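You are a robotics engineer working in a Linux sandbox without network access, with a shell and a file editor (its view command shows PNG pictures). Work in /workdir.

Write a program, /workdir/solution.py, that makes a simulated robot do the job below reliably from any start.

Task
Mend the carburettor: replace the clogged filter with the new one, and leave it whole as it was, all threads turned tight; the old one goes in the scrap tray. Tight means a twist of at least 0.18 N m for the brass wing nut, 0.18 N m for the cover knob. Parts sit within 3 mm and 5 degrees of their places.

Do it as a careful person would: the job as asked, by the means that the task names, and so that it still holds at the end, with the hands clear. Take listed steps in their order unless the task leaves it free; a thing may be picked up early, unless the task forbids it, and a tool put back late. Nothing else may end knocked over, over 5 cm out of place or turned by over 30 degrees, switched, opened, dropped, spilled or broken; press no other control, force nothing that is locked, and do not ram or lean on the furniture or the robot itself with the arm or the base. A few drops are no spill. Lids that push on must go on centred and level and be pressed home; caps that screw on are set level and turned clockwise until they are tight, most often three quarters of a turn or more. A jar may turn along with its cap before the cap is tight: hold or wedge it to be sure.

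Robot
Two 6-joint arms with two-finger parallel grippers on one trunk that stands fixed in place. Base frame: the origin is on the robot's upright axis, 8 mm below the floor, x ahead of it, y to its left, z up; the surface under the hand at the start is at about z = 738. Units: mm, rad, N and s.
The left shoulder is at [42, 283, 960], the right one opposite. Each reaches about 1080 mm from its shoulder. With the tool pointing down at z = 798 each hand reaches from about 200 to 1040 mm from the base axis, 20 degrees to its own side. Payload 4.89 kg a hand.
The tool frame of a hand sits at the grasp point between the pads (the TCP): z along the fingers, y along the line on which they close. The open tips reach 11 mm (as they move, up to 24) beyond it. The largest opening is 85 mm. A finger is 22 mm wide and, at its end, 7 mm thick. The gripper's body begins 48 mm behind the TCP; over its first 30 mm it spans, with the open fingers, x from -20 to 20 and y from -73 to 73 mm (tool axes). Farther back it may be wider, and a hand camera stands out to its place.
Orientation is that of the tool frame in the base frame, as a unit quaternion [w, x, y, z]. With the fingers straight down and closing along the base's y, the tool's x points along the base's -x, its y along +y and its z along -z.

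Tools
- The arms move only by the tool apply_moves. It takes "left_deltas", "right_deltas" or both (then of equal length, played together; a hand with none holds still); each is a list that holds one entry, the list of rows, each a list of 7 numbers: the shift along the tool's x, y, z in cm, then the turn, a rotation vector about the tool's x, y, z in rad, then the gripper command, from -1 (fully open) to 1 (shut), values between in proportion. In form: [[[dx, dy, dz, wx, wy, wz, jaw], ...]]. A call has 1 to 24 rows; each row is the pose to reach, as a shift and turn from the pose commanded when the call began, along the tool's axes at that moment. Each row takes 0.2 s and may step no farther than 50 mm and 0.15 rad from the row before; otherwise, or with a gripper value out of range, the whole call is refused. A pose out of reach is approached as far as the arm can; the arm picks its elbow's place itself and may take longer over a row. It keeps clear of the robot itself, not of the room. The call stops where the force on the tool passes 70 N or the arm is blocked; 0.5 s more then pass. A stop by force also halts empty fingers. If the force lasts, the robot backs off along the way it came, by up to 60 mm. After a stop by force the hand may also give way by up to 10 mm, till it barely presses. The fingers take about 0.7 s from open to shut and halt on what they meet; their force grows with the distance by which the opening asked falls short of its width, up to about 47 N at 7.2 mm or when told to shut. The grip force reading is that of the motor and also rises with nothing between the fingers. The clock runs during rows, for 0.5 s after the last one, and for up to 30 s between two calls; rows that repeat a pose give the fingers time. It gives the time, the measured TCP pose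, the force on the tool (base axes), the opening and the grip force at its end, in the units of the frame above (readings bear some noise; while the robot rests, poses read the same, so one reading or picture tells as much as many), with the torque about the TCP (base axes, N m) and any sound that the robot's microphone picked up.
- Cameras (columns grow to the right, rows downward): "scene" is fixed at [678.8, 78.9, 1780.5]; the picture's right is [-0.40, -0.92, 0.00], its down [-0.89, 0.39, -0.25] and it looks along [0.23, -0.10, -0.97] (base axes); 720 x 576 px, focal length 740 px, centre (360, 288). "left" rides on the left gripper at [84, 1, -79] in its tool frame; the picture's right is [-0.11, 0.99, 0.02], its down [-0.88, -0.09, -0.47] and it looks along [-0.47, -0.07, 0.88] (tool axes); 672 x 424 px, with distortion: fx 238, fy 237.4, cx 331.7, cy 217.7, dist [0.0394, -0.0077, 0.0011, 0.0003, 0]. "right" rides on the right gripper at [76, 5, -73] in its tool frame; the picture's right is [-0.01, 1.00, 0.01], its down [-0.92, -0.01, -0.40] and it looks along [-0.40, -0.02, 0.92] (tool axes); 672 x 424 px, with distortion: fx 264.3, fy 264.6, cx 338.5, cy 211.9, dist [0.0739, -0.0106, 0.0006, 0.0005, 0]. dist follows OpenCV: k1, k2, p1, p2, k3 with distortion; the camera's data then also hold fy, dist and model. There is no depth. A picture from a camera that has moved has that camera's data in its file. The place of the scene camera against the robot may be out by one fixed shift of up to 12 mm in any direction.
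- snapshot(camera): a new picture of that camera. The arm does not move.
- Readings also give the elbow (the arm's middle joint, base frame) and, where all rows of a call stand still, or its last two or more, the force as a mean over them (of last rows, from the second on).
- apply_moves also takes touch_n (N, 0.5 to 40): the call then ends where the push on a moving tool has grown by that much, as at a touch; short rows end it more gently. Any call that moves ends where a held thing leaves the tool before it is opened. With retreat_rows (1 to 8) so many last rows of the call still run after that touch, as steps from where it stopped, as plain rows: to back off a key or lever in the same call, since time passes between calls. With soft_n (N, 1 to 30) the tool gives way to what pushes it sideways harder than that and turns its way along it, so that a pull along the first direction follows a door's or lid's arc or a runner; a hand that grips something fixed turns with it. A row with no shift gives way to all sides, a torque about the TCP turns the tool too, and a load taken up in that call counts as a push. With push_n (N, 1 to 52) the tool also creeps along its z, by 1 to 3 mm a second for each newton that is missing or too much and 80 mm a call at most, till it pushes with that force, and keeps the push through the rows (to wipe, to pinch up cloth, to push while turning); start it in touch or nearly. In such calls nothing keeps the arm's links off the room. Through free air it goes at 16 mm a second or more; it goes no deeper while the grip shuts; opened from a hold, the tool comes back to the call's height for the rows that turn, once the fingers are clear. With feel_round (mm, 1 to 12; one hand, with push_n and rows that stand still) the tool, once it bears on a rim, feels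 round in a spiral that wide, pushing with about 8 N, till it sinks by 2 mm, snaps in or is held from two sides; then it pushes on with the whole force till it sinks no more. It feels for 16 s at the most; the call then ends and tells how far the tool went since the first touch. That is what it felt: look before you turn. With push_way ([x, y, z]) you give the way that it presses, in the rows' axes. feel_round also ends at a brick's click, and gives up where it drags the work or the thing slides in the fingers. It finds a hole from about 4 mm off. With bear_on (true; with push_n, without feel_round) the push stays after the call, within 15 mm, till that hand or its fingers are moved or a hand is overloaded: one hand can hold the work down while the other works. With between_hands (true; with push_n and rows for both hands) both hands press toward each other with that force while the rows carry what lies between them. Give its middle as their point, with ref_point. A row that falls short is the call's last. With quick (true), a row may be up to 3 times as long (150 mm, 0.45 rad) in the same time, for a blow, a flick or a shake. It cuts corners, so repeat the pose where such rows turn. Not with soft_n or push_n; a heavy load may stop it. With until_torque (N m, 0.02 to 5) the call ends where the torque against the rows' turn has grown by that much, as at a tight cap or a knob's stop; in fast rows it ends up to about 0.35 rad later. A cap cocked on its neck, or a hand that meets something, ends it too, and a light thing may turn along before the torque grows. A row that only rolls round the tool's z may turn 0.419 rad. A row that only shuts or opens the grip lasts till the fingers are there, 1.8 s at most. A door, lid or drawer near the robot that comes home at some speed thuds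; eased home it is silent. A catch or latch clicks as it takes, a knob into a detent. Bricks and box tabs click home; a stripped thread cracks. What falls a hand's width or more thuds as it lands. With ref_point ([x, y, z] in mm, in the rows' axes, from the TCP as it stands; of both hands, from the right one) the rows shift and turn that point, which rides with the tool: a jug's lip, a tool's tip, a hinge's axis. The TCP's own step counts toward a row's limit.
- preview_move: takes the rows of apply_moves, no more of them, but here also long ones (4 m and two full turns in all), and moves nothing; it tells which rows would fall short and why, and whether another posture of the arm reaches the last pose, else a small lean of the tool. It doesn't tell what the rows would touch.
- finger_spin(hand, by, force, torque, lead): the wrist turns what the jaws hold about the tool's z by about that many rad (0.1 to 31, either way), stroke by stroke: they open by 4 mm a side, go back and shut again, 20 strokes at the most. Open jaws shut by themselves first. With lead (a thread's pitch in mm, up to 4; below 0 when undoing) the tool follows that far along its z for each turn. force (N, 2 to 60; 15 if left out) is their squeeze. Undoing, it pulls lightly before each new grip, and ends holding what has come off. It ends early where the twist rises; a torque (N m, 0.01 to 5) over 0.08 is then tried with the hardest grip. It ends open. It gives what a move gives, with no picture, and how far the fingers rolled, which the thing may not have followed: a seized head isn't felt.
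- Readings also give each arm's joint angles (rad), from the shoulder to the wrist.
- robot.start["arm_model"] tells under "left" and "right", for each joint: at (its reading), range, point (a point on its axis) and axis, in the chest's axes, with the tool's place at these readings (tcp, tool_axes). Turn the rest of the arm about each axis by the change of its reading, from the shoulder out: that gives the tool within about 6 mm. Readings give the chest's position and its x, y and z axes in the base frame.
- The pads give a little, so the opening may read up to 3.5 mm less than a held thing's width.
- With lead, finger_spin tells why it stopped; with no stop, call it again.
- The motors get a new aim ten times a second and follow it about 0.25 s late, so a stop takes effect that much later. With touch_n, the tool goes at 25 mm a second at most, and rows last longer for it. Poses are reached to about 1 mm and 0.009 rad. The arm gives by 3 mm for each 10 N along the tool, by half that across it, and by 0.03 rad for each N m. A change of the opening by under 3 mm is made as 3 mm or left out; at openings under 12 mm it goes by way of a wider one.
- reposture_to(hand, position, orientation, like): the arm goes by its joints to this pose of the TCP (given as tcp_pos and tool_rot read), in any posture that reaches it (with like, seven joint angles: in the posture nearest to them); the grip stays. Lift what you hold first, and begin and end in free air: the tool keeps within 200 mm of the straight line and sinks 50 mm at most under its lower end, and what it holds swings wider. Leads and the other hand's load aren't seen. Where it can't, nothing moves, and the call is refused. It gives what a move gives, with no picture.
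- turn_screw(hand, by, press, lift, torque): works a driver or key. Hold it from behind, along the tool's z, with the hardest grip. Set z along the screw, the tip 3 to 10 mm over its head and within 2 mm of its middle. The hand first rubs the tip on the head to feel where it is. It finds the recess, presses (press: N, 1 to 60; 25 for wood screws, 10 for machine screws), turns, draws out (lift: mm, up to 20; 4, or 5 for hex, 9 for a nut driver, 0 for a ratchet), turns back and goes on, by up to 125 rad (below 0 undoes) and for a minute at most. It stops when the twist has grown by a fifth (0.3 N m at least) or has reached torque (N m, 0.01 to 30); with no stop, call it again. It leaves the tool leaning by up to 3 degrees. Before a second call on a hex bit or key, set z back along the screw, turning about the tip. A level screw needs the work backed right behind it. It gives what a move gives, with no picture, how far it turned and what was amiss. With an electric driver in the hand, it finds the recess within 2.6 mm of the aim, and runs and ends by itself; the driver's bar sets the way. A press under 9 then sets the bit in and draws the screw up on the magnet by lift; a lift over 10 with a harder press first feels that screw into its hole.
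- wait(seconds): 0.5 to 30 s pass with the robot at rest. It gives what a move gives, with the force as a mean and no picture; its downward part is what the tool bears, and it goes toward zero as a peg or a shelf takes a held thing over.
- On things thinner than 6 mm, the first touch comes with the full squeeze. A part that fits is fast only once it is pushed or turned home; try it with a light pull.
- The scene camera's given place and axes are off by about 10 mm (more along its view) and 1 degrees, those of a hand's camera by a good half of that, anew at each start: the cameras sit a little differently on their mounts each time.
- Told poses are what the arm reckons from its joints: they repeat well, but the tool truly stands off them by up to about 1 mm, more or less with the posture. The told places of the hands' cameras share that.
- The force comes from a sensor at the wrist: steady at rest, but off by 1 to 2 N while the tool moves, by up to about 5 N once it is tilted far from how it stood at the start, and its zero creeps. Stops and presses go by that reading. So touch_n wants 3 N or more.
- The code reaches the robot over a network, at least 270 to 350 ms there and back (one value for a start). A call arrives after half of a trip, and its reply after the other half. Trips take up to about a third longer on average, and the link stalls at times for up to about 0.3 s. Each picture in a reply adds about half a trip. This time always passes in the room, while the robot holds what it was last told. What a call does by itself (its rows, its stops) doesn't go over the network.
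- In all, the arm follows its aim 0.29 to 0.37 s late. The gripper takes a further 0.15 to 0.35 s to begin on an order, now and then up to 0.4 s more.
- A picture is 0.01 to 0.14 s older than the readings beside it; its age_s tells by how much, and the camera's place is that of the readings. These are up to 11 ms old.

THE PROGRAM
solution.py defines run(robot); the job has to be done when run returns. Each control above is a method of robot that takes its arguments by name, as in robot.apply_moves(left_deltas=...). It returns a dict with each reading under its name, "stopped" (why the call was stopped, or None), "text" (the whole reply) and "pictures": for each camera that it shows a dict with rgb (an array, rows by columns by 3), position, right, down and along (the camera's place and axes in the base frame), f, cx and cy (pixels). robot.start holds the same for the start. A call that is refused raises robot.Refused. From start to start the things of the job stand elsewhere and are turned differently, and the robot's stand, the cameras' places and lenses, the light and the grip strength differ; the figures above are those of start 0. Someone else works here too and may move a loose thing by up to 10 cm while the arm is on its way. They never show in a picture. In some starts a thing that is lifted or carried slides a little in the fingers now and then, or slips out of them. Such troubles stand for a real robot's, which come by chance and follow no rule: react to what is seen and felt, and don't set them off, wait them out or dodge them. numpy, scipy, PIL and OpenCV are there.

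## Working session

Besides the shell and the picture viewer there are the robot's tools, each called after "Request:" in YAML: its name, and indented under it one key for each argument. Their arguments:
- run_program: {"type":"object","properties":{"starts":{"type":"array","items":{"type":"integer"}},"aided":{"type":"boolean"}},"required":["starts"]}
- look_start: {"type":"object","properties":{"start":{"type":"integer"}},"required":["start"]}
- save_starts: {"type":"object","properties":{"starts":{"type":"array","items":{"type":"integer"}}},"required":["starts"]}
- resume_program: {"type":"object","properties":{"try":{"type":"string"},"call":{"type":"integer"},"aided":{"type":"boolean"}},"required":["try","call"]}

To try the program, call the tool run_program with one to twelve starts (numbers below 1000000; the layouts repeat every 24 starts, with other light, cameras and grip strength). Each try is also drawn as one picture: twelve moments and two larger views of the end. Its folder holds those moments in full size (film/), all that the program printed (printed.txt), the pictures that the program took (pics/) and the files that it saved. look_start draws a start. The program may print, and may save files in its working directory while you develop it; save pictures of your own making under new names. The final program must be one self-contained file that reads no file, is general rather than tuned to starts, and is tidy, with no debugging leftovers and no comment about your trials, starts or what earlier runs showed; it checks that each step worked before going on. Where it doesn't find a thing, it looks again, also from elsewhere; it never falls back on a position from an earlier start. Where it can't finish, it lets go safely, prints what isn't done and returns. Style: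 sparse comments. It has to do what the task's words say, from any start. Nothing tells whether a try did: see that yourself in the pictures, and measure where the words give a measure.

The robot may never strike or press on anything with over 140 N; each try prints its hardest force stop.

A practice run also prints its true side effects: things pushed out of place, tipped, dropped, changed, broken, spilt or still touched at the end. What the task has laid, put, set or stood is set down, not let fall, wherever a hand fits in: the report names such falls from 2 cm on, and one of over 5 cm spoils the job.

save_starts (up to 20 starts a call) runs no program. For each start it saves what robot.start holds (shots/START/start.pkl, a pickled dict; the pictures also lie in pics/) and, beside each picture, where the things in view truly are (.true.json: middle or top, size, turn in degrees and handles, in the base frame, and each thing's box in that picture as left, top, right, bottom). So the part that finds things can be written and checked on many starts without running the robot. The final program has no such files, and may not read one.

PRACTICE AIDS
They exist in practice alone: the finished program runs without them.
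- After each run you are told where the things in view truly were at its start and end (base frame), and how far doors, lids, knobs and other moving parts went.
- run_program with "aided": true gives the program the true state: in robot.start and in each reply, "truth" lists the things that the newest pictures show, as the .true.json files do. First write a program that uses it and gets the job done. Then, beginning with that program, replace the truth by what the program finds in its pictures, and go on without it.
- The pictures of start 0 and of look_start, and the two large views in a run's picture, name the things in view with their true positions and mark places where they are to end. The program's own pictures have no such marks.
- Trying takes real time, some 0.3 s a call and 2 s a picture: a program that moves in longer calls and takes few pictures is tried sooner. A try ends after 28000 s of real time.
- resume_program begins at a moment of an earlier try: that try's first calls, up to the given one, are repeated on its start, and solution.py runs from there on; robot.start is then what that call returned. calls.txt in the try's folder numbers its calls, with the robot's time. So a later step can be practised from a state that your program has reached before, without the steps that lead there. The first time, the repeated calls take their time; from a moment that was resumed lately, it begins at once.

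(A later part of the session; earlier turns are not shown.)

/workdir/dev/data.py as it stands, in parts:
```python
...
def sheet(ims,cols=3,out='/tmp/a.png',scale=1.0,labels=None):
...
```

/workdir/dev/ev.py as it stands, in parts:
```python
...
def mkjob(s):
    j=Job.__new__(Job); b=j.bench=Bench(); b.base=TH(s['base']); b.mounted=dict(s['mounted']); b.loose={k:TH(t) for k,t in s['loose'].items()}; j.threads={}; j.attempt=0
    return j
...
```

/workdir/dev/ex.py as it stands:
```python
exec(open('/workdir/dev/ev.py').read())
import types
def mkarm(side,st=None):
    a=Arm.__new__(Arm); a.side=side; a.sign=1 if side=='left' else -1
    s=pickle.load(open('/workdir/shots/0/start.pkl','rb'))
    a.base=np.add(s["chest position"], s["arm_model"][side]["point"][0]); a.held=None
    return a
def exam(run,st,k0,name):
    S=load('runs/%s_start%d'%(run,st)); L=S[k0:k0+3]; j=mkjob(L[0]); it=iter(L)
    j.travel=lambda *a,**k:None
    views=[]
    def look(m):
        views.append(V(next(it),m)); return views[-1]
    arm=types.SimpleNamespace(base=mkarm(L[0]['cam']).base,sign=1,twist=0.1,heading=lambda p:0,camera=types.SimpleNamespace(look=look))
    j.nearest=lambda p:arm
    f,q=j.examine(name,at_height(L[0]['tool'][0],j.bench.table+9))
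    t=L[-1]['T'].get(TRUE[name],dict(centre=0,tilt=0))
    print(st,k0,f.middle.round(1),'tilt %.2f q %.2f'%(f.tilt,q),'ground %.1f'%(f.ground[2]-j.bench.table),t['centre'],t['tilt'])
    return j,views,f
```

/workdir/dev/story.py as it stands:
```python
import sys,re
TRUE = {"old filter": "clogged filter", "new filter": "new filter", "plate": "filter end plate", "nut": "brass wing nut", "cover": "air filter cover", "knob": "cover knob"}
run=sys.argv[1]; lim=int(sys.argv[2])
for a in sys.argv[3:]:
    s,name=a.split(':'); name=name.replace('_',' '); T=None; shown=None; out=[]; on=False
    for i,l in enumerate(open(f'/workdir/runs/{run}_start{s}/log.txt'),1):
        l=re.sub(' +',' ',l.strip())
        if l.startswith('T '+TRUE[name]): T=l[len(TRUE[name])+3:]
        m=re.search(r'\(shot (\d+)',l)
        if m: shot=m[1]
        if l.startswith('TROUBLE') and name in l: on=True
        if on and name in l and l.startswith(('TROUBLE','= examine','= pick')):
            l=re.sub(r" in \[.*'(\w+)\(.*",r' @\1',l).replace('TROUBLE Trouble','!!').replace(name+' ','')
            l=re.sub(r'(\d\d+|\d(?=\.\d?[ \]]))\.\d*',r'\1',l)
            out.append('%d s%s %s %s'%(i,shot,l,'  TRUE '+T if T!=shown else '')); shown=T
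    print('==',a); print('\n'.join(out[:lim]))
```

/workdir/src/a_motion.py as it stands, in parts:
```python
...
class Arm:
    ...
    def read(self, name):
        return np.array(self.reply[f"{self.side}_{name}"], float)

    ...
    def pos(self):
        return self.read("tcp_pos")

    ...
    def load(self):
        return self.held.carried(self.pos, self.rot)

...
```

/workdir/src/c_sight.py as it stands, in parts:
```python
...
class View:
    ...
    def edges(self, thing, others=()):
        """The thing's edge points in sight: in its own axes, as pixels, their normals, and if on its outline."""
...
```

Request:
run_program:
  starts: [96,97,98,99,100,101,102,104,107,109,111,115]
  aided: true

```text
start 96: the program ran to its end; ended at 882 s after 438 calls; force stops 0; side effects: ac old was dropped, not set down; picture: runs/028_start96/film.png
truly, at the start (base frame, mm): mower carburettor middle [858.0, 23.0, 811.0], turned -107.0 degrees; new filter middle [864.0, 320.0, 773.0], turned -8.0 degrees; air filter cover middle [858.0, 23.0, 832.0], turned -107.0 degrees; cover knob middle [858.0, 23.0, 883.0], turned -107.0 degrees; scrap tray top [1010.0, -253.0, 742.0], turned -66.0 degrees
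truly, at the end (base frame, mm): mower carburettor middle [858.0, 23.0, 811.0], turned -106.0 degrees; new filter middle [864.0, 320.0, 773.0], turned -8.0 degrees; filter end plate middle [756.0, -123.0, 742.0], turned -118.0 degrees; air filter cover middle [684.0, -15.0, 780.0], turned -113.0 degrees; brass wing nut middle [746.0, -225.0, 745.0], turned -165.0 degrees; cover knob middle [696.0, 93.0, 747.0], turned -99.0 degrees; clogged filter middle [942.0, -11.0, 770.0], turned -163.0 degrees; scrap tray top [1010.0, -253.0, 742.0], turned -66.0 degrees
Trouble: the nut slipped out of the fingers
Trouble: the old filter slipped out of the fingers
Trouble: the fingers did not get round the old filter
Trouble: the fingers did not get round the old filter
Trouble: the fingers did not get round the old filter
Trouble: the fingers did not get round the old filter
Trouble: the fingers did not get round the old filter
Trouble: the fingers did not get round the old filter
Not done: scrap old filter
Not done: put back new filter
Not done: put back plate
Not done: put back nut
Not done: put back cover
Not done: put back knob

start 97: the program ran to its end; ended at 726 s after 367 calls; force stops 0; side effects: ac old is still touched; picture: runs/028_start97/film.png
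truly, at the start (base frame, mm): mower carburettor middle [837.0, 161.0, 804.0], turned -61.0 degrees; new filter middle [755.0, 332.0, 761.0], turned -115.0 degrees; air filter cover middle [837.0, 161.0, 822.0], turned -61.0 degrees; cover knob middle [837.0, 161.0, 869.0], turned -61.0 degrees; scrap tray top [922.0, -103.0, 741.0], turned -71.0 degrees
truly, at the end (base frame, mm): mower carburettor middle [837.0, 161.0, 804.0], turned -61.0 degrees; new filter middle [755.0, 332.0, 761.0], turned -115.0 degrees; filter end plate middle [754.0, -20.0, 741.0], turned -75.0 degrees; air filter cover middle [678.0, 82.0, 775.0], turned -69.0 degrees; brass wing nut middle [630.0, 200.0, 745.0], turned 80.0 degrees; cover knob middle [860.0, -19.0, 746.0], turned -136.0 degrees; clogged filter middle [593.0, 299.0, 920.0], turned -69.0 degrees; scrap tray top [922.0, -103.0, 741.0], turned -71.0 degrees; air cleaner board middle [966.0, 389.0, 742.0], turned -96.0 degrees
Trouble: the knob slipped out of the fingers
Trouble: the old filter slipped out of the fingers
Trouble: the right hand fell short
Trouble: the right hand fell short
Trouble: the right hand fell short
Trouble: the right hand fell short
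Trouble: the right hand fell short
Trouble: the right hand fell short
Trouble: the right hand fell short
Trouble: the right hand fell short
Trouble: the right hand fell short
Trouble: the right hand fell short
Trouble: the right hand fell short
Trouble: the right hand fell short
Trouble: the right hand fell short
Not done: scrap old filter
Not done: put back new filter
Not done: put back plate
Not done: put back nut
Not done: put back cover
Not done: put back knob

start 98: the program ran to its end; ended at 1356 s after 699 calls; force stops 0; side effects: none; picture: runs/028_start98/film.png
truly, at the start (base frame, mm): mower carburettor middle [864.0, 39.0, 795.0], turned -62.0 degrees; new filter middle [767.0, 289.0, 751.0], turned 83.0 degrees; air filter cover middle [864.0, 39.0, 814.0], turned -62.0 degrees; cover knob middle [864.0, 39.0, 862.0], turned -62.0 degrees; scrap tray top [914.0, -271.0, 731.0], turned -91.0 degrees; scrap tray middle [914.0, -271.0, 742.0], turned -91.0 degrees
truly, at the end (base frame, mm): mower carburettor middle [864.0, 39.0, 795.0], turned -62.0 degrees; new filter middle [864.0, 39.0, 799.0], turned 20.0 degrees; filter end plate middle [865.0, 39.0, 827.0], turned -64.0 degrees; air filter cover middle [716.0, 149.0, 766.0], turned -56.0 degrees; brass wing nut middle [739.0, -255.0, 734.0], turned 115.0 degrees; cover knob middle [741.0, -87.0, 735.0], turned -68.0 degrees; clogged filter middle [916.0, -266.0, 755.0], turned -87.0 degrees; scrap tray top [914.0, -271.0, 731.0], turned -91.0 degrees
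Trouble: the nut slipped out of the fingers
Trouble: the plate slipped out of the fingers
Trouble: the old filter slipped out of the fingers
Trouble: the new filter slipped out of the fingers
Trouble: something is in the way of the nut
Trouble: something is in the way of the nut
Trouble: something is in the way of the nut
Trouble: no hand can bring the nut to its place
Trouble: no hand can bring the nut to its place
Trouble: no hand can bring the nut to its place
Trouble: no hand can bring the nut to its place
Not done: put back nut
Not done: put back cover
Not done: put back knob

start 99: the program ran to its end; ended at 892 s after 433 calls; force stops 0; side effects: none; picture: runs/028_start99/film.png
truly, at the start (base frame, mm): mower carburettor middle [781.0, -36.0, 808.0], turned -171.0 degrees; new filter middle [815.0, 154.0, 761.0], turned -98.0 degrees; air filter cover middle [781.0, -36.0, 828.0], turned -171.0 degrees; cover knob middle [781.0, -36.0, 880.0], turned 98.0 degrees; scrap tray top [967.0, -299.0, 739.0], turned -103.0 degrees
truly, at the end (base frame, mm): mower carburettor middle [781.0, -36.0, 808.0], turned -171.0 degrees; new filter middle [781.0, -36.0, 812.0], turned -108.0 degrees; filter end plate middle [760.0, -140.0, 739.0], turned -157.0 degrees; air filter cover middle [684.0, -186.0, 777.0], turned 176.0 degrees; brass wing nut middle [670.0, 201.0, 743.0], turned -12.0 degrees; cover knob middle [688.0, 105.0, 744.0], turned 60.0 degrees; clogged filter middle [969.0, -298.0, 765.0], turned 169.0 degrees
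Trouble: the nut slipped out of the fingers
Trouble: the plate slipped out of the fingers
Trouble: the plate slipped out of the fingers
Trouble: the plate slipped out of the fingers
Trouble: the plate slipped out of the fingers
Trouble: the fingers did not get round the plate
Trouble: the fingers did not get round the plate
Trouble: the fingers did not get round the plate
Trouble: the fingers did not get round the plate
Not done: put back plate
Not done: put back nut
Not done: put back cover
Not done: put back knob

start 100: the program ran to its end; ended at 1337 s after 684 calls; force stops 0; side effects: ac knob is still touched; picture: runs/028_start100/film.png
truly, at the start (base frame, mm): mower carburettor middle [827.0, 28.0, 802.0], turned -108.0 degrees; new filter middle [885.0, 352.0, 769.0], turned 107.0 degrees; air filter cover middle [827.0, 28.0, 821.0], turned -108.0 degrees; cover knob middle [827.0, 28.0, 867.0], turned -108.0 degrees; scrap tray top [904.0, -209.0, 740.0], turned -103.0 degrees; scrap tray middle [904.0, -209.0, 751.0], turned -103.0 degrees; air cleaner board middle [917.0, 363.0, 741.0], turned -49.0 degrees
truly, at the end (base frame, mm): mower carburettor middle [827.0, 28.0, 802.0], turned -108.0 degrees; new filter middle [827.0, 27.0, 807.0], turned 84.0 degrees; filter end plate middle [827.0, 28.0, 834.0], turned -30.0 degrees; air filter cover middle [649.0, -9.0, 774.0], turned -116.0 degrees; brass wing nut middle [732.0, -142.0, 743.0], turned -147.0 degrees; clogged filter middle [911.0, -204.0, 764.0], turned -125.0 degrees; scrap tray top [904.0, -209.0, 740.0], turned -103.0 degrees
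Trouble: the nut slipped out of the fingers
Trouble: the new filter slipped out of the fingers
Trouble: the plate slipped out of the fingers
Trouble: the plate is not where it was
Trouble: the plate has moved
Trouble: the plate is not where it was
Trouble: the plate has moved
Trouble: the plate is not where it was
Trouble: the fingers did not close on the nut
Trouble: the fingers did not close on the nut
Trouble: the fingers did not close on the nut
Trouble: the fingers did not close on the nut
Trouble: the fingers did not close on the nut
Trouble: the fingers did not close on the nut
Trouble: the fingers did not close on the nut
Not done: put back nut
Not done: put back cover
Not done: put back knob

start 101: the program ran to its end; ended at 1463 s after 727 calls; force stops 0; side effects: none; picture: runs/028_start101/film.png
truly, at the start (base frame, mm): mower carburettor middle [837.0, 135.0, 802.0], turned -93.0 degrees; new filter middle [844.0, 384.0, 761.0], turned -128.0 degrees; air filter cover middle [837.0, 135.0, 823.0], turned -93.0 degrees; cover knob middle [837.0, 135.0, 878.0], turned 78.0 degrees; scrap tray top [946.0, -122.0, 729.0], turned -127.0 degrees; air cleaner board middle [929.0, 465.0, 730.0], turned -92.0 degrees
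truly, at the end (base frame, mm): mower carburettor middle [836.0, 136.0, 802.0], turned -93.0 degrees; air filter cover middle [837.0, 135.0, 823.0], turned -90.0 degrees; cover knob middle [844.0, -115.0, 735.0], turned -120.0 degrees; clogged filter middle [945.0, -121.0, 756.0], turned -110.0 degrees; scrap tray top [946.0, -122.0, 729.0], turned -127.0 degrees
Trouble: the knob slipped out of the fingers
Trouble: the plate slipped out of the fingers
Trouble: the plate is not where it was
Trouble: the cover is not where it was
Trouble: the fingers did not get round the knob
Trouble: the fingers did not get round the knob
Trouble: the fingers did not get round the knob
Trouble: the fingers did not get round the knob
Trouble: the fingers did not get round the knob
Trouble: the fingers did not get round the knob
Trouble: the fingers did not get round the knob
Not done: put back knob

start 102: the program ran to its end; ended at 932 s after 404 calls; force stops 0; side effects: none; picture: runs/028_start102/film.png
truly, at the start (base frame, mm): mower carburettor middle [829.0, 99.0, 789.0], turned -37.0 degrees; new filter middle [969.0, 361.0, 755.0], turned 139.0 degrees; air filter cover middle [829.0, 99.0, 807.0], turned -37.0 degrees; cover knob middle [829.0, 99.0, 853.0], turned -37.0 degrees; scrap tray top [965.0, -89.0, 727.0], turned -57.0 degrees
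truly, at the end (base frame, mm): mower carburettor middle [830.0, 99.0, 789.0], turned -37.0 degrees; new filter middle [969.0, 361.0, 755.0], turned 139.0 degrees; filter end plate middle [830.0, 99.0, 820.0], turned -37.0 degrees; air filter cover middle [673.0, 198.0, 760.0], turned -31.0 degrees; brass wing nut middle [761.0, 150.0, 729.0], turned -96.0 degrees; cover knob middle [728.0, -46.0, 731.0], turned -146.0 degrees; clogged filter middle [830.0, 99.0, 793.0], turned -37.0 degrees; scrap tray top [965.0, -89.0, 727.0], turned -57.0 degrees
Trouble: the nut slipped out of the fingers
Trouble: no hand gets at the nut
Trouble: the fingers did not get round the nut
Trouble: no hand gets at the nut
Trouble: no hand gets at the nut
Trouble: no hand gets at the nut
Trouble: no hand gets at the nut
Not done: take off nut
Not done: take off plate
Not done: scrap old filter
Not done: put back new filter
Not done: put back plate
Not done: put back nut
Not done: put back cover
Not done: put back knob

start 104: the program ran to its end; ended at 958 s after 471 calls; force stops 0; side effects: ac old was dropped, not set down; picture: runs/028_start104/film.png
truly, at the start (base frame, mm): mower carburettor middle [805.0, 77.0, 813.0], turned -77.0 degrees; new filter middle [895.0, 279.0, 774.0], turned -35.0 degrees; air filter cover middle [805.0, 77.0, 833.0], turned -77.0 degrees; cover knob middle [805.0, 77.0, 886.0], turned 63.0 degrees; scrap tray top [922.0, -117.0, 743.0], turned -66.0 degrees; air cleaner board middle [871.0, 363.0, 744.0], turned -82.0 degrees; scrap tray middle [922.0, -117.0, 753.0], turned -66.0 degrees
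truly, at the end (base frame, mm): mower carburettor middle [805.0, 77.0, 813.0], turned -77.0 degrees; new filter middle [895.0, 279.0, 774.0], turned -35.0 degrees; filter end plate middle [656.0, -48.0, 744.0], turned -38.0 degrees; air filter cover middle [629.0, 134.0, 781.0], turned -76.0 degrees; brass wing nut middle [722.0, -157.0, 748.0], turned 61.0 degrees; cover knob middle [637.0, 26.0, 749.0], turned 60.0 degrees; clogged filter middle [1050.0, 93.0, 770.0], turned -163.0 degrees; scrap tray top [922.0, -117.0, 743.0], turned -66.0 degrees
Trouble: the nut slipped out of the fingers
Trouble: the plate slipped out of the fingers
Trouble: the old filter slipped out of the fingers
Trouble: no hand gets at the old filter
Trouble: no hand gets at the old filter
Trouble: no hand gets at the old filter
Trouble: no hand gets at the old filter
Trouble: no hand gets at the old filter
Trouble: no hand gets at the old filter
Not done: scrap old filter
Not done: put back new filter
Not done: put back plate
Not done: put back nut
Not done: put back cover
Not done: put back knob

start 107: the program ran to its end; ended at 1496 s after 675 calls; force stops 0; side effects: none; picture: runs/028_start107/film.png
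truly, at the start (base frame, mm): mower carburettor middle [837.0, 100.0, 795.0], turned -62.0 degrees; new filter middle [976.0, 335.0, 760.0], turned -63.0 degrees; air filter cover middle [837.0, 100.0, 814.0], turned -62.0 degrees; cover knob middle [837.0, 100.0, 861.0], turned -62.0 degrees; scrap tray top [892.0, -145.0, 732.0], turned -48.0 degrees
truly, at the end (base frame, mm): mower carburettor middle [837.0, 100.0, 795.0], turned -62.0 degrees; air filter cover middle [837.0, 100.0, 814.0], turned -68.0 degrees; cover knob middle [837.0, 100.0, 861.0], turned 71.0 degrees; clogged filter middle [892.0, -142.0, 756.0], turned -78.0 degrees; scrap tray top [892.0, -145.0, 732.0], turned -48.0 degrees
Trouble: the nut slipped out of the fingers
Trouble: the fingers did not close on the nut
Trouble: the left hand was stopped in row 1 (left hand): the held thing left the tool; the commanded pose is now the measured one
Trouble: the left hand was stopped in row 1 (left hand): the held thing left the tool; the commanded pose is now the measured one
Trouble: the fingers did not close on the nut
Trouble: the nut is not where it was
Trouble: the cover is not where it was
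The filter is changed, both threads are tight, and the old filter is in the scrap tray.

start 109: the program ran to its end; ended at 809 s after 420 calls; force stops 0; side effects: ac old was dropped, not set down; picture: runs/028_start109/film.png
truly, at the start (base frame, mm): mower carburettor middle [823.0, 157.0, 807.0], turned -128.0 degrees; new filter middle [788.0, 380.0, 769.0], turned 123.0 degrees; air filter cover middle [823.0, 157.0, 827.0], turned -128.0 degrees; cover knob middle [823.0, 157.0, 877.0], turned -128.0 degrees; scrap tray top [860.0, -85.0, 740.0], turned -114.0 degrees
truly, at the end (base frame, mm): mower carburettor middle [823.0, 157.0, 807.0], turned -128.0 degrees; new filter middle [788.0, 380.0, 769.0], turned 123.0 degrees; filter end plate middle [688.0, -70.0, 740.0], turned 131.0 degrees; air filter cover middle [695.0, 98.0, 776.0], turned 157.0 degrees; brass wing nut middle [617.0, 131.0, 744.0], turned 87.0 degrees; cover knob middle [646.0, 238.0, 745.0], turned 144.0 degrees; clogged filter middle [722.0, -7.0, 761.0], turned -131.0 degrees; scrap tray top [860.0, -85.0, 740.0], turned -114.0 degrees; air cleaner board middle [826.0, 453.0, 740.0], turned -92.0 degrees
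Trouble: the plate slipped out of the fingers
Trouble: the old filter slipped out of the fingers
Trouble: the old filter is not to be found
Trouble: the old filter is not to be found
Trouble: the old filter is not to be found
Trouble: the old filter is not to be found
Trouble: the old filter is not to be found
Trouble: the old filter is not to be found
Not done: scrap old filter
Not done: put back new filter
Not done: put back plate
Not done: put back nut
Not done: put back cover
Not done: put back knob

start 111: the program ran to its end; ended at 493 s after 224 calls; force stops 0; side effects: ac cover on the floor; picture: runs/028_start111/film.png
truly, at the start (base frame, mm): mower carburettor middle [756.0, -43.0, 807.0], turned -88.0 degrees; new filter middle [848.0, 254.0, 769.0], turned 45.0 degrees; air filter cover middle [756.0, -43.0, 828.0], turned -88.0 degrees; cover knob middle [756.0, -43.0, 880.0], turned -88.0 degrees; scrap tray top [844.0, -298.0, 737.0], turned -62.0 degrees; scrap tray middle [844.0, -298.0, 747.0], turned -62.0 degrees; air cleaner board middle [867.0, 238.0, 738.0], turned -115.0 degrees
truly, at the end (base frame, mm): mower carburettor middle [756.0, -43.0, 807.0], turned -88.0 degrees; new filter middle [848.0, 254.0, 769.0], turned 45.0 degrees; filter end plate middle [756.0, -43.0, 842.0], turned -88.0 degrees; air filter cover middle [184.0, 134.0, 90.0], turned -179.0 degrees; brass wing nut middle [756.0, -43.0, 855.0], turned -88.0 degrees; cover knob middle [599.0, -123.0, 743.0], turned -36.0 degrees; clogged filter middle [757.0, -43.0, 812.0], turned -88.0 degrees; scrap tray top [844.0, -298.0, 737.0], turned -62.0 degrees
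Trouble: the cover slipped out of the fingers
Trouble: the cover is not to be found
Trouble: the cover is not to be found
Trouble: the cover is not to be found
Trouble: the cover is not to be found
Trouble: the cover is not to be found
Trouble: the cover is not to be found
Not done: take off cover
Not done: take off nut
Not done: take off plate
Not done: scrap old filter
Not done: put back new filter
Not done: put back plate
Not done: put back nut
Not done: put back cover
Not done: put back knob

start 115: the program ran to its end; ended at 1024 s after 434 calls; force stops 0; side effects: none; picture: runs/028_start115/film.png
truly, at the start (base frame, mm): mower carburettor middle [815.0, -95.0, 790.0], turned -72.0 degrees; new filter middle [873.0, 117.0, 755.0], turned 168.0 degrees; air filter cover middle [815.0, -95.0, 810.0], turned -72.0 degrees; cover knob middle [815.0, -95.0, 858.0], turned -72.0 degrees; scrap tray top [859.0, -389.0, 725.0], turned -110.0 degrees; scrap tray middle [859.0, -389.0, 735.0], turned -110.0 degrees
truly, at the end (base frame, mm): mower carburettor middle [815.0, -95.0, 790.0], turned -73.0 degrees; new filter middle [873.0, 117.0, 755.0], turned 168.0 degrees; filter end plate middle [815.0, -96.0, 823.0], turned -53.0 degrees; air filter cover middle [648.0, -155.0, 760.0], turned -79.0 degrees; brass wing nut middle [748.0, -127.0, 729.0], turned 55.0 degrees; cover knob middle [827.0, -216.0, 730.0], turned -123.0 degrees; clogged filter middle [815.0, -96.0, 795.0], turned -53.0 degrees; scrap tray top [859.0, -389.0, 725.0], turned -110.0 degrees
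Trouble: the knob slipped out of the fingers
Trouble: the nut slipped out of the fingers
Trouble: no hand gets at the nut
Trouble: the fingers did not get round the nut
Trouble: no hand gets at the nut
Trouble: no hand gets at the nut
Trouble: no hand gets at the nut
Trouble: no hand gets at the nut
Not done: take off nut
Not done: take off plate
Not done: scrap old filter
Not done: put back new filter
Not done: put back plate
Not done: put back nut
Not done: put back cover
Not done: put back knob
```

```bash
cd /workdir && ls runs | grep 028 | wc -l && python dev/story.py 028 7 96:old_filter 97:old_filter 101:knob 102:nut 104:old_filter 109:old_filter 115:nut; python dev/story.py 028 22 98:nut 99:plate 100:nut
```

```text
12
== 96:old_filter
543 s55 !! the slipped out of the fingers @scrap   TRUE [942, -11, 770] yaw -163 tilt 14 [735, 805]
575 s58 = examine([907 -41 943 ]) (<[943 -9 741] tilt 0.10 yaw 0.00> 0.47) 
605 s61 = examine([945 -11 767]) (<[943 -10 741] tilt 0.10 yaw 0.00> 0.49) 
629 s65 !! the fingers did not get round the @approach 
662 s68 = examine([944 -11 768]) (<[943 -9 741] tilt 0.10 yaw 0.00> 0.45) 
686 s72 !! the fingers did not get round the @approach 
719 s75 = examine([945 -9.97 768 ]) (<[944 -10 741] tilt 0.07 yaw 0.00> 0.45) 
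== 97:old_filter
597 s61 !! the slipped out of the fingers @scrap   TRUE [955, -119, 768] yaw 170 tilt 90 [730, 807]
636 s64 = examine([911 -43 926]) (<[ 959 -102 759] tilt 1.54 yaw -1.83> 0.34) 
680 s70 = examine([ 945 -126 780]) (<[959 -94 768 ] tilt 1.57 yaw -1.79> 0.71) 
712 s75 = pick(old filter) right   TRUE [954, -118, 768] yaw 170 tilt 90 [730, 807]
723 s75 !! the right hand fell short @park   TRUE [592, 299, 899] yaw -70 tilt 49 [854, 943]
== 101:knob
165 s27 !! the slipped out of the fingers @park   TRUE [844, -115, 735] yaw -120 tilt 180 [725, 745]
231 s30 = examine([712 93 920]) (<[759 78 748] tilt 1.58 yaw -1.99> 0.37) 
297 s36 = examine([ 849 -117 733]) (<[ 843 -115 745] tilt 3.13 yaw -0.01> 0.76) 
1191 s114 !! the fingers did not get round the @approach 
1249 s117 = examine([ 843 -115 735]) (<[ 843 -115 745] tilt 3.12 yaw -0.01> 0.80) 
1268 s118 !! the fingers did not get round the @approach 
1326 s121 = examine([ 843 -115 735]) (<[ 843 -115 745] tilt 3.12 yaw -0.00> 0.80) 
== 102:nut
354 s41 !! the slipped out of the fingers @park   TRUE [761, 150, 729] yaw -96 tilt 96 [717, 741]
463 s44 = examine([717 72 891]) (<[753 151 730 ] tilt 1.69 yaw 1.44> 0.68) 
549 s47 = examine([758 150 729]) (<[753 150 729] tilt 1.72 yaw 1.44> 0.65) 
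610 s53 !! no hand gets at the @pick 
699 s56 = examine([757 150 729]) (<[753 149 731] tilt 1.74 yaw 1.48> 0.58) 
711 s57 !! the fingers did not get round the @approach 
801 s60 = examine([757 149 730]) (<[753 149 731] tilt 1.75 yaw 1.52> 0.60) 
== 104:old_filter
716 s66 !! the slipped out of the fingers @scrap   TRUE [1046, 86, 770] yaw -156 tilt 90 [728, 812]
742 s69 = examine([884 -39 945]) (<[871 -24 738] tilt 0.07 yaw -0.00> 0.00)   TRUE [1050, 93, 770] yaw -163 tilt 90 [728, 812]
793 s75 = examine([1065 108 770]) (<[1057 67 769] tilt 1.57 yaw -1.29> 0.68) 
809 s78 !! no hand gets at the @pick 
842 s81 = examine([1050 92 769]) (<[1057 67 769] tilt 1.57 yaw 1.85> 0.71) 
858 s84 !! no hand gets at the @pick 
898 s87 = examine([1049 92 769]) (<[1057 67 769] tilt 1.57 yaw 1.85> 0.71) 
== 109:old_filter
527 s57 !! the slipped out of the fingers @scrap   TRUE [722, -7, 761] yaw -131 tilt 0 [735, 786]
554 s60 = examine([739 15 937]) (<[721 1 737] tilt 0.17 yaw -1.57> 0.32) 
568 s63 !! the is not to be found @search 
594 s66 = examine([739 15 937]) (<[721 -0 737] tilt 0.14 yaw -1.57> 0.34) 
607 s69 !! the is not to be found @search 
633 s72 = examine([739 15 937]) (<[721 -6 736 ] tilt 0.02 yaw -0.00> 0.34) 
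646 s75 !! the is not to be found @search 
== 115:nut
454 s45 !! the slipped out of the fingers @park   TRUE [748, -127, 729] yaw 55 tilt 180 [721, 736]
521 s48 = examine([753 33 903]) (<[803 -49 741] tilt 0.89 yaw 0.02> 0.45) 
610 s51 = examine([803 -53 743]) (<[ 747 -126 737 ] tilt 3.13 yaw 0.98> 0.82) 
711 s60 !! no hand gets at the @pick 
776 s63 = examine([ 747 -126 732]) (<[ 747 -126 736] tilt 3.13 yaw 0.95> 0.84) 
787 s64 !! the fingers did not get round the @approach 
879 s67 = examine([ 747 -127 732]) (<[ 747 -126 736] tilt 3.14 yaw 0.96> 0.86) 
== 98:nut
317 s38 !! the slipped out of the fingers @park   TRUE [700, -92, 734] yaw 86 tilt 180 [727, 742]
431 s41 = examine([739 21 900]) (<[700 -91 743 ] tilt 3.13 yaw 1.50> 0.72) 
473 s44 = examine([700 -91 738]) (<[700 -91 742] tilt 3.13 yaw 1.51> 0.77) 
940 s87 = pick(nut) right 
952 s87 !! something is in the way of the @park   TRUE [690, 24, 772] yaw 90 tilt 79 [762, 782]
965 s87 !! something is in the way of the @park   TRUE [741, -196, 779] yaw 72 tilt 79 [769, 789]
982 s87 !! something is in the way of the @park   TRUE [838, -128, 781] yaw 126 tilt 79 [771, 792]
1063 s90 = examine([ 737 -255 735]) (<[ 744 -252 737] tilt 2.21 yaw 1.96> 0.74)   TRUE [751, -250, 733] yaw 113 tilt 127 [722, 743]
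1104 s93 = examine([ 748 -250 735]) (<[ 744 -252 737] tilt 2.19 yaw 1.95> 0.74) 
1125 s95 = pick(nut) right   TRUE [751, -250, 733] yaw 113 tilt 126 [722, 744]
1183 s98 = examine([ 738 -255 735]) (<[ 732 -257 727 ] tilt 0.01 yaw 1.99> 0.72)   TRUE [733, -257, 734] yaw 114 tilt 0 [727, 742]
1200 s100 = pick(nut) right 
1226 s103 = pick(nut) right   TRUE [737, -256, 734] yaw 114 tilt 0 [727, 742]
1251 s106 = pick(nut) right   TRUE [738, -255, 734] yaw 114 tilt 0 [727, 742]
1264 s107 !! no hand can bring the to its place @fetch 
1308 s110 = examine([ 738 -255 731]) (<[ 737 -255 727] tilt 0.02 yaw 2.00> 0.77) 
1328 s112 = pick(nut) right 
1353 s115 = pick(nut) right   TRUE [738, -255, 734] yaw 115 tilt 0 [727, 742]
1379 s118 = pick(nut) right   TRUE [737, -255, 734] yaw 115 tilt 0 [727, 742]
1405 s121 = pick(nut) right   TRUE [738, -255, 734] yaw 115 tilt 0 [727, 742]
1418 s122 !! no hand can bring the to its place @fetch 
1462 s125 = examine([ 737 -254 731]) (<[ 737 -254 727] tilt 0.02 yaw 2.01> 0.75) 
== 99:plate
503 s48 !! the slipped out of the fingers @pick   TRUE [781, -37, 871] yaw -172 tilt 1 [867, 876]
537 s51 = examine([780 -36 892]) (<[780 -35 838 ] tilt 0.00 yaw 0.00> 0.53)   TRUE [780, -36, 842] yaw -174 tilt 0 [838, 847]
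559 s53 = pick(plate) right   TRUE [780, -36, 892] yaw -174 tilt 0 [888, 896]
738 s72 = pick([780 -35 880]) right   TRUE [813, -211, 739] yaw -161 tilt 0 [735, 743]
747 s72 !! the slipped out of the fingers @put_on   TRUE [774, -147, 739] yaw -155 tilt 0 [735, 743]
777 s75 = examine([ 781 -141 916]) (<[ 773 -146 735] tilt 0.01 yaw -0.00> 0.86) 
796 s77 = pick([780 -35 880]) left 
800 s77 !! the slipped out of the fingers @put_on   TRUE [760, -140, 739] yaw -157 tilt 0 [735, 743]
830 s80 = examine([ 766 -139 899]) (<[ 759 -139 735] tilt 0.01 yaw -0.00> 0.86) 
849 s82 = pick([780 -35 880]) right 
852 s82 !! the slipped out of the fingers @put_on 
881 s85 = examine([ 757 -136 888]) (<[ 759 -139 735 ] tilt 0.02 yaw -0.00> 0.83) 
894 s86 !! the fingers did not get round the @approach 
923 s89 = examine([ 759 -140 739]) (<[ 759 -139 735] tilt 0.02 yaw -0.00> 0.85) 
936 s90 !! the fingers did not get round the @approach 
965 s93 = examine([ 759 -139 739]) (<[ 759 -140 735] tilt 0.01 yaw 0.00> 0.85) 
978 s94 !! the fingers did not get round the @approach 
1007 s97 = examine([ 759 -139 739]) (<[ 760 -140 734] tilt 0.02 yaw -0.00> 0.83) 
1020 s98 !! the fingers did not get round the @approach 
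== 100:nut
320 s39 !! the slipped out of the fingers @park   TRUE [716, -158, 743] yaw -173 tilt 96 [730, 755]
382 s42 = examine([769 -70 904]) (<[ 715 -151 743] tilt 1.68 yaw 0.13> 0.75) 
422 s45 = examine([ 715 -155 743]) (<[ 715 -151 743] tilt 1.68 yaw 0.12> 0.77) 
1253 s115 !! the fingers did not close on the @pick   TRUE [719, -156, 743] yaw -170 tilt 97 [730, 755]
1352 s118 = examine([ 714 -155 742]) (<[ 717 -149 743] tilt 1.69 yaw 0.19> 0.73)   TRUE [719, -156, 743] yaw -170 tilt 96 [730, 755]
1377 s120 !! the fingers did not close on the @pick   TRUE [721, -154, 743] yaw -165 tilt 96 [730, 755]
1427 s123 = examine([ 717 -154 742]) (<[ 719 -147 743] tilt 1.68 yaw 0.28> 0.69) 
1455 s125 !! the fingers did not close on the @pick   TRUE [723, -152, 743] yaw -160 tilt 96 [730, 755]
1503 s128 = examine([ 719 -151 742]) (<[ 720 -145 743] tilt 1.66 yaw 0.36> 0.72) 
1529 s130 !! the fingers did not close on the @pick   TRUE [725, -150, 743] yaw -158 tilt 96 [730, 755]
1627 s133 = examine([ 721 -150 742]) (<[ 722 -144 743] tilt 1.68 yaw 0.40> 0.69) 
1657 s135 !! the fingers did not close on the @pick   TRUE [728, -148, 743] yaw -154 tilt 97 [730, 755]
1756 s138 = examine([ 723 -148 742]) (<[ 725 -141 743] tilt 1.67 yaw 0.42> 0.67)   TRUE [728, -147, 743] yaw -154 tilt 96 [730, 755]
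1780 s140 !! the fingers did not close on the @pick   TRUE [729, -144, 743] yaw -147 tilt 96 [730, 755]
1878 s143 = examine([ 726 -146 742]) (<[ 725 -138 743] tilt 1.67 yaw 0.55> 0.69) 
1906 s145 !! the fingers did not close on the @pick   TRUE [732, -142, 743] yaw -147 tilt 96 [730, 755]
```

```bash
cd /workdir && f(){ echo "== $1"; sed -n "$2" runs/028_start$1/log.txt | sed -E 's/ +/ /g; s/ in \[.*//' | cut -c1-290; }; f 99 '491,503p;736,747p;790,800p;887,894p'; f 101 '1180,1191p'; f 100 '1240,1253p'; f 97 '712,727p'; f 98 '940,952p'
```

```text
== 99
= locate(right plate) <plate [780.9 -35.8 837.9] tilt 0.00 yaw 0.00>
 #226 t491 r n1 [-0.18 -0.53 38.17 0. 0. 0. -0.84] {'touch_n': 6} p [780.7, -35.6, 860.1] q6 -0.002 F [-0.5, -0.2, -0.2] M [0.05, -0.04, -0.01] g 78.5 0.0 
 #227 t492 r n1 [-0.11 -0.27 1.98 0. 0. 0. -0.84] p [781.9, -36.2, 858.1] q6 -0.002 F [-0.3, 0.4, 0.3] M [-0.04, -0.02, -0.01] g 78.5 0.1 
 #228 snap right approach(right plate None) locate(right plate) (shot 48)
 refine (<base [780.8 -36.2 733.9] tilt 0.00 yaw 0.14> 0.75)
= match((v48) <plate [780.8 -36.2 837.9] tilt 0.00 yaw 0.00>) (<plate [780.7 -35.9 838.5] tilt 0.00 yaw 0.00> 0.75)
= locate(right plate) <plate [780.7 -35.9 838.5] tilt 0.00 yaw 0.00>
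= approach(right plate None) <plate [780.7 -35.9 838.5] tilt 0.00 yaw 0.00>
 #229 t495 r n1 [ 0. 0. 0. 0. 0. 0. -0.29] p [781.1, -35.9, 859.0] q6 -0.002 F [-0.87, 1.12, 1.45] M [0.09, -0.06, -0.02] g 59.7 17.3 
 T filter end plate [781, -36, 843] yaw -171 tilt 0 [838, 847]
 #230 t498 r n2 [ 0. 0. -50.17 0. 0. 0. -0.29] {'touch_n': 9} p [781.2, -36.1, 908.8] q6 -0.002 F [-0.6, 0.5, -0.6] M [-0.06, -0.07, 0.0] g 54.5 0.1 
 T filter end plate [781, -37, 871] yaw -172 tilt 1 [867, 876]
TROUBLE Trouble the plate slipped out of the fingers
 #333 t686 r n1 [ 0. 0. 0. 0. 0. 0. -0.29] p [813.3, -209.9, 755.2] q6 -0.452 F [-1.27, 0.44, 0.48] M [-0.04, -0.2, -0.01] g 60.1 17.3 
 T filter end plate [813, -211, 739] yaw -161 tilt 0 [735, 743]
= pick(plate [780.48 -35.68 880.65]) right
= fetch(plate [780.48 -35.68 880.65]) right
 #334 t688 r n5 [ 0. 0. -160.78 0. 0. 0. -0.29] p [813.0, -210.1, 915.4] q6 -0.452 F [-0.4, 0.2, -1.8] M [0.0, -0.04, -0.03] g 60.1 16.7 
 T filter end plate [813, -211, 899] yaw -161 tilt 0 [895, 903]
DROP plate 0.4435268790241276 0.4583618662318384
 #335 t690 r n4 [-16.48 75.61 -15. 0.02 0.46 -0.1 -0.29] p [787.7, -137.1, 931.3] q6 -0.367 F [-1.0, -2.3, -0.7] M [0.31, -0.09, -0.1] g 60.1 17.5 
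 T filter end plate [782, -142, 917] yaw -157 tilt 26 [897, 937]
 #336 t692 r n1 [ 0. 0. 0. 0. 0. 0. -0.84] p [787.8, -137.3, 931.2] q6 -0.365 F [-1.24, -2.33, -0.44] M [0.32, -0.14, -0.08] g 78.9 0.0 
 T filter end plate [774, -147, 739] yaw -155 tilt 0 [735, 743]
TROUBLE Trouble the plate slipped out of the fingers
 #352 t726 l n1 [ 1.61 0.82 2.76 0. 0. 0. -0.84] p [774.0, -147.7, 755.3] q6 -1.801 F [-1.2, 0.6, 0.1] M [-0.11, -0.16, 0.01] g 78.5 0.1 
 #353 snap left approach(left plate [780.48 -35.68 880.65]) locate(left plate) (shot 77)
= match((v77) <plate [ 774.2 -147.1 735.2] tilt 0.00 yaw 0.00>) (<plate [ 774.1 -147.2 735.4] tilt 0.00 yaw -0.00> 0.77)
= locate(left plate) <plate [ 774.1 -147.2 735.4] tilt 0.00 yaw 0.00>
= approach(left plate [780.48 -35.68 880.65]) <plate [ 774.1 -147.2 735.4] tilt 0.00 yaw 0.00>
 #354 t729 l n1 [ 0. 0. 0. 0. 0. 0. -0.29] p [774.1, -147.7, 755.5] q6 -1.801 F [-1.16, 0.42, 1.64] M [-0.03, 0.04, 0.01] g 59.7 17.6 
= pick(plate [780.48 -35.68 880.65]) left
= fetch(plate [780.48 -35.68 880.65]) left
 #355 t731 l n5 [ -0.96 -11.46 -161.27 0. 0. 0. -0.29] p [766.5, -140.0, 915.7] q6 -1.805 F [-1.1, -0.4, -0.2] M [0.02, -0.17, 0.0] g 54.1 0.1 ['stopped in row 5 (left hand): the held thing left the tool; the commanded pose is now the measured one']
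 T filter end plate [760, -140, 739] yaw -157 tilt 0 [735, 743]
TROUBLE Trouble the plate slipped out of the fingers
 #384 t792 r n12 [ 0. 0. 0. 0. 0. 4.8 -1. ] p [757.7, -136.1, 915.6] q6 2.704 F [-0.7, 0.8, -0.5] M [-0.12, -0.1, -0.01] g 84.8 0.0 
 #385 t794 r n1 [-0.25 4.72 0. 0. 0. 0.01 -0.84] p [760.3, -139.9, 915.6] q6 2.697 F [-0.7, 0.6, -0.6] M [-0.07, -0.08, -0.01] g 78.9 0.1 
 #386 t796 r n4 [ 0. 0. 120.39 0. 0. 0. -0.84] p [760.1, -140.2, 795.1] q6 2.707 F [-1.0, 0.7, 0.2] M [-0.07, -0.14, 0.01] g 78.9 0.1 
 #387 snap right approach(right plate [780.48 -35.68 880.65]) locate(right plate) (shot 86)
= match((v86) <plate [ 759.8 -140. 735. ] tilt 0.00 yaw -0.00>) (<plate [ 759.8 -140. 735.1] tilt 0.01 yaw -0.00> 0.78)
= locate(right plate) <plate [ 759.8 -140. 735.1] tilt 0.00 yaw 0.00>
 #388 t799 r n1 [-0.04 0.03 37.95 0. 0. 0. -0.84] {'touch_n': 6} p [760.4, -140.2, 760.7] q6 2.705 F [-0.5, 0.0, 0.9] M [-0.03, -0.08, -0.01] g 78.9 0.4 ["stopped in row 1 (right hand): the force on the tool changed by as much as was asked; the commanded pose now lies on the row's line, as
TROUBLE Trouble the fingers did not get round the plate
== 101
 #554 t1110 r n12 [308.55 324.64 127.21 -0.16 -0.64 -0.47 -0.23] p [841.0, -109.0, 912.0] q6 1.522 F [-1.0, -0.2, -1.6] M [-0.08, -0.16, 0.11] g 52.5 0.0 
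 #555 t1112 r n4 [72.68 -0. 95.61 0. 0. 0. -0.23] p [841.3, -109.1, 791.7] q6 1.52 F [-0.9, 0.1, -0.7] M [-0.03, -0.1, 0.09] g 52.5 0.1 
 #556 snap right approach(right knob None) locate(right knob) (shot 114)
= match((v114) <knob [ 843.4 -115.2 745.9] tilt 3.14 yaw -0.01>) (<knob [ 843.4 -114.9 745.5] tilt 3.13 yaw -0.01> 0.77)
= locate(right knob) <knob [ 843.4 -115.1 745.5] tilt 3.14 yaw -0.01>
 #557 t1115 r n4 [-72.68 0. -95.61 0. 0. 0. -0.23] p [840.8, -109.5, 911.4] q6 1.518 F [-1.0, 0.2, -1.0] M [-0.08, -0.12, 0.08] g 52.5 0.0 
 #558 t1117 r n6 [ 0. 0. 0. -0. 0.65 -0. -0.23] p [840.9, -108.9, 911.7] q6 1.356 F [0.3, 0.2, -1.2] M [-0.04, 0.05, -0.01] g 52.5 0.0 
 #559 t1119 r n3 [ 0. 0. 0. 0. 0. -0.9 -0.23] p [840.8, -109.1, 912.0] q6 0.45 F [0.1, 0.7, -1.4] M [-0.12, 0.02, 0.0] g 52.5 0.0 
 #560 t1121 r n6 [ 2.46 -4.95 0. 0. -0.65 0. -0.23] p [837.4, -114.0, 911.9] q6 0.443 F [-0.3, 0.7, -1.4] M [-0.08, -0.15, -0.03] g 52.5 0.1 
 #561 t1123 r n4 [72.91 0. 95.9 0. 0. 0. -0.23] p [837.4, -113.3, 791.6] q6 0.447 F [-0.6, 1.0, -1.0] M [-0.1, -0.15, -0.07] g 52.5 0.1 
 #562 t1125 r n1 [23. 0. 30.25 0. 0. 0. -0.23] {'touch_n': 6} p [837.3, -113.2, 762.2] q6 0.447 F [-1.7, 2.2, -0.4] M [-0.19, -0.16, -0.1] g 52.5 0.1 ["stopped in row 1 (right hand): the force on the tool changed by as much as was asked; the commanded pose now lies on the row's line, as fa
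TROUBLE Trouble the fingers did not get round the knob
== 100
 T cover knob [48, 117, 148] yaw -139 tilt 180 [140, 157]
 #528 snap right approach(right nut None) locate(right nut) (shot 114)
= match((v114) <nut [ 715.2 -151.2 743.4] tilt 1.68 yaw 0.12>) (<nut [ 714.9 -151.3 743.3] tilt 1.68 yaw 0.09> 0.66)
= locate(right nut) <nut [ 714.9 -151.3 743.3] tilt 1.68 yaw 0.09>
 #529 t989 r n1 [23.1 0.87 30.43 0.02 -0. 0.02 -0.17] {'touch_n': 6} p [717.0, -172.9, 764.6] q6 -1.747 F [-1.4, 1.2, -1.5] M [-0.04, -0.16, -0.07] g 50.0 0.0 
 T cover knob [47, 117, 148] yaw -139 tilt 180 [140, 157]
 #530 t990 r n1 [ 1.15 0.51 2.09 -0. 0. 0. -0.17] p [716.9, -172.9, 761.7] q6 -1.747 F [-1.3, 1.1, -0.8] M [-0.1, -0.14, -0.07] g 50.0 0.0 
 #531 snap right approach(right nut None) locate(right nut) (shot 115)
= match((v115) <nut [ 714.9 -151.3 743.3] tilt 1.68 yaw 0.09>) (<nut [ 714.5 -150.8 743.3] tilt 1.68 yaw 0.12> 0.76)
= locate(right nut) <nut [ 714.5 -150.8 743.3] tilt 1.68 yaw 0.12>
= approach(right nut None) <nut [ 714.5 -150.8 743.3] tilt 1.68 yaw 0.12>
 #532 t992 r n1 [0. 0. 0. 0. 0. 0. 0.38] p [716.8, -173.0, 761.8] q6 -1.737 F [-1.4, 0.93, -0.67] M [-0.05, -0.13, -0.03] g 25.9 0.5 
 T brass wing nut [719, -156, 743] yaw -170 tilt 97 [730, 755]
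TROUBLE Trouble the fingers did not close on the nut
== 97
= pick(old filter) right
>>> park(right)
= parking((left right)) [612. 297. 736.35]
 #350 t704 r n4 [ -68.21 0. -124.86 0. 0. 0. -0.16] p [950.4, -138.7, 920.6] q6 -1.344 F [2.5, 0.1, -0.7] M [-0.03, 0.3, 0.21] g 54.5 36.8 
 T clogged filter [954, -118, 910] yaw 170 tilt 90 [872, 949]
 #351 t708 r n14 [-327.92 416.6 179.05 -0.18 0.48 -0.7 -0.16] p [601.3, 298.8, 919.8] q6 -1.342 F [0.1, -0.2, 0.3] M [0.02, 0.03, 0.05] g 54.5 36.8 
 T clogged filter [595, 310, 901] yaw -128 tilt 61 [856, 946]
 #352 t709 r n3 [ 0. 0. 0. 0. 0. -0.9 -0.16] p [601.8, 298.3, 919.9] q6 -2.238 F [0.4, -0.5, 0.0] M [0.08, 0.07, 0.04] g 54.5 37.0 
 T clogged filter [588, 300, 901] yaw -77 tilt 61 [856, 946]
 #353 t711 r n9 [ 0. 0. 0. 0. 1.07 -0. -0.16] p [601.4, 298.1, 920.4] q6 -2.201 F [0.4, -1.2, -0.1] M [0.17, 0.06, 0.07] g 54.5 37.5 ['right hand out of reach, approached as far as the arm can: row 3 (row 3: the arm would meet the other arm; short by 0.0 mm and 0.14 rad)']
 T clogged filter [592, 299, 899] yaw -70 tilt 49 [854, 943]
TROUBLE Trouble the right hand fell short
> free_hands()
>> park(right)
= parking((left right)) [612. 297. 736.35]
 #354 t712 r n1 [ 4.77 -0. -21.46 -0. 0. -0. -0.16] p [601.7, 298.0, 941.8] q6 -2.201 F [0.1, -0.2, 0.2] M [0.06, 0.03, 0.04] g 54.5 37.2 
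== 98
= pick(nut) right
>>>> park(right)
= parking((left right)) [693. 24. 726.89]
 #408 t825 r n4 [ -91.19 0. -119.95 0. 0. 0. 0.36] p [705.7, -93.2, 905.2] q6 -2.857 F [-0.2, -1.7, 0.7] M [0.16, -0.11, -0.12] g 32.9 57.2 
 T brass wing nut [700, -92, 885] yaw 86 tilt 180 [877, 893]
 #409 t829 r n15 [ -37.51 -110.88 28.54 0.04 1.75 -0.17 0.36] p [674.7, 23.9, 905.9] q6 -2.84 F [0.8, 1.6, 1.9] M [-0.1, 0.35, -0.19] g 32.9 56.9 
 T brass wing nut [696, 24, 904] yaw 90 tilt 80 [894, 914]
 #410 t831 r n4 [-114.44 0. 58.25 0. 0. 0. 0.36] p [675.0, 24.1, 776.9] q6 -2.84 F [1.1, 1.0, 2.3] M [-0.08, 0.44, -0.13] g 32.9 57.0 
 T brass wing nut [696, 24, 775] yaw 90 tilt 80 [765, 785]
 #411 t834 r n15 [-43.7 0. 22.24 -0. 0. 0. 0.36] {'touch_n': 3.5} p [669.4, 23.8, 774.1] q6 -2.836 F [0.6, 1.9, 1.6] M [-0.11, 0.32, -0.24] g 32.9 57.3 ['the right forearm leant on something, up to 77 N', 'hardest press of base, trunk or arm so far: 77 N', 'stops so far: 1', 'stopped in ro
 T brass wing nut [690, 24, 772] yaw 90 tilt 79 [762, 782]
= lower(right 726.89) 36.38
TROUBLE Trouble something is in the way of the nut
```

```bash
cd /workdir && grep -n "T cover knob" runs/028_start100/log.txt | tail -12 | head -5 | cut -c1-100; cat > /tmp/k.py <<'E'
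exec(open('/workdir/dev/ex.py').read())
ims=[];lab=[]
for st,k in ((99,86),(101,114),(96,65),(109,59),(102,57),(115,64)):
    S=load('runs/028_start%d'%st); s=S[k]; v=V(s); j=mkjob(s); im=v.rgb.astype('u1').copy()
    for t in j.bench.loose.values():
        for p in v.edges(t)[1][::2]: cv2.circle(im,tuple((p*16).astype(int).tolist()),8,(0,255,255),-1,cv2.LINE_AA,4)
    ims.append(im); lab.append('%d:%d'%(st,k)); print(st,{k:t.pos.round() for k,t in j.bench.loose.items()},s['tool'][0],s['tool'][1][:,0])
sheet(ims,2,labels=lab)
E
python /tmp/k.py
```

```text
1788:      T cover knob [47, 117, 148] yaw -139 tilt 180 [140, 157]
1792:      T cover knob [47, 116, 148] yaw -139 tilt 180 [140, 157]
1794:      T cover knob [47, 117, 148] yaw -139 tilt 180 [140, 157]
1799:      T cover knob [47, 116, 148] yaw -139 tilt 180 [140, 157]
1801:      T cover knob [47, 117, 148] yaw -139 tilt 180 [140, 157]
99 {'knob': array([687., 105., 734.]), 'cover': array([ 684., -186.,  734.]), 'nut': array([670., 201., 735.]), 'old filter': array([ 969., -298.,  739.]), 'plate': array([ 760., -140.,  735.])} [ 760.51 -140.47  795.03] [0.8 0.6 0. ]
101 {'knob': array([ 843., -115.,  746.]), 'old filter': array([ 944., -122.,  730.])} [ 841.04 -109.4   791.23] [-0.33  0.72 -0.61]
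96 {'new filter': array([855., 330., 742.]), 'knob': array([696.,  93., 738.]), 'cover': array([684., -15., 737.]), 'nut': array([ 744., -217.,  745.]), 'plate': array([ 757., -123.,  737.]), 'old filter': array([943., -10., 742.])} [941.58  -9.24 831.52] [ 0.66 -0.45  0.6 ]
109 {'new filter': array([792., 378., 740.]), 'knob': array([646., 238., 735.]), 'cover': array([707.,  22., 735.]), 'nut': array([617., 133., 735.]), 'plate': array([688., -70., 744.]), 'old filter': array([730.,   4., 917.])} [740.75  16.79 849.84] [-0.94  0.35  0.  ]
102 {'new filter': array([966., 354., 727.]), 'knob': array([729., -46., 722.]), 'cover': array([672., 198., 722.]), 'nut': array([753., 150., 731.])} [762.79 149.78 790.78] [ 0.93 -0.08  0.35]
115 {'new filter': array([870., 126., 726.]), 'knob': array([ 827., -217.,  739.]), 'cover': array([ 647., -156.,  720.]), 'nut': array([ 747., -127.,  737.])} [ 746.91 -127.36  788.86] [-0.57 -0.8  -0.2 ]
```

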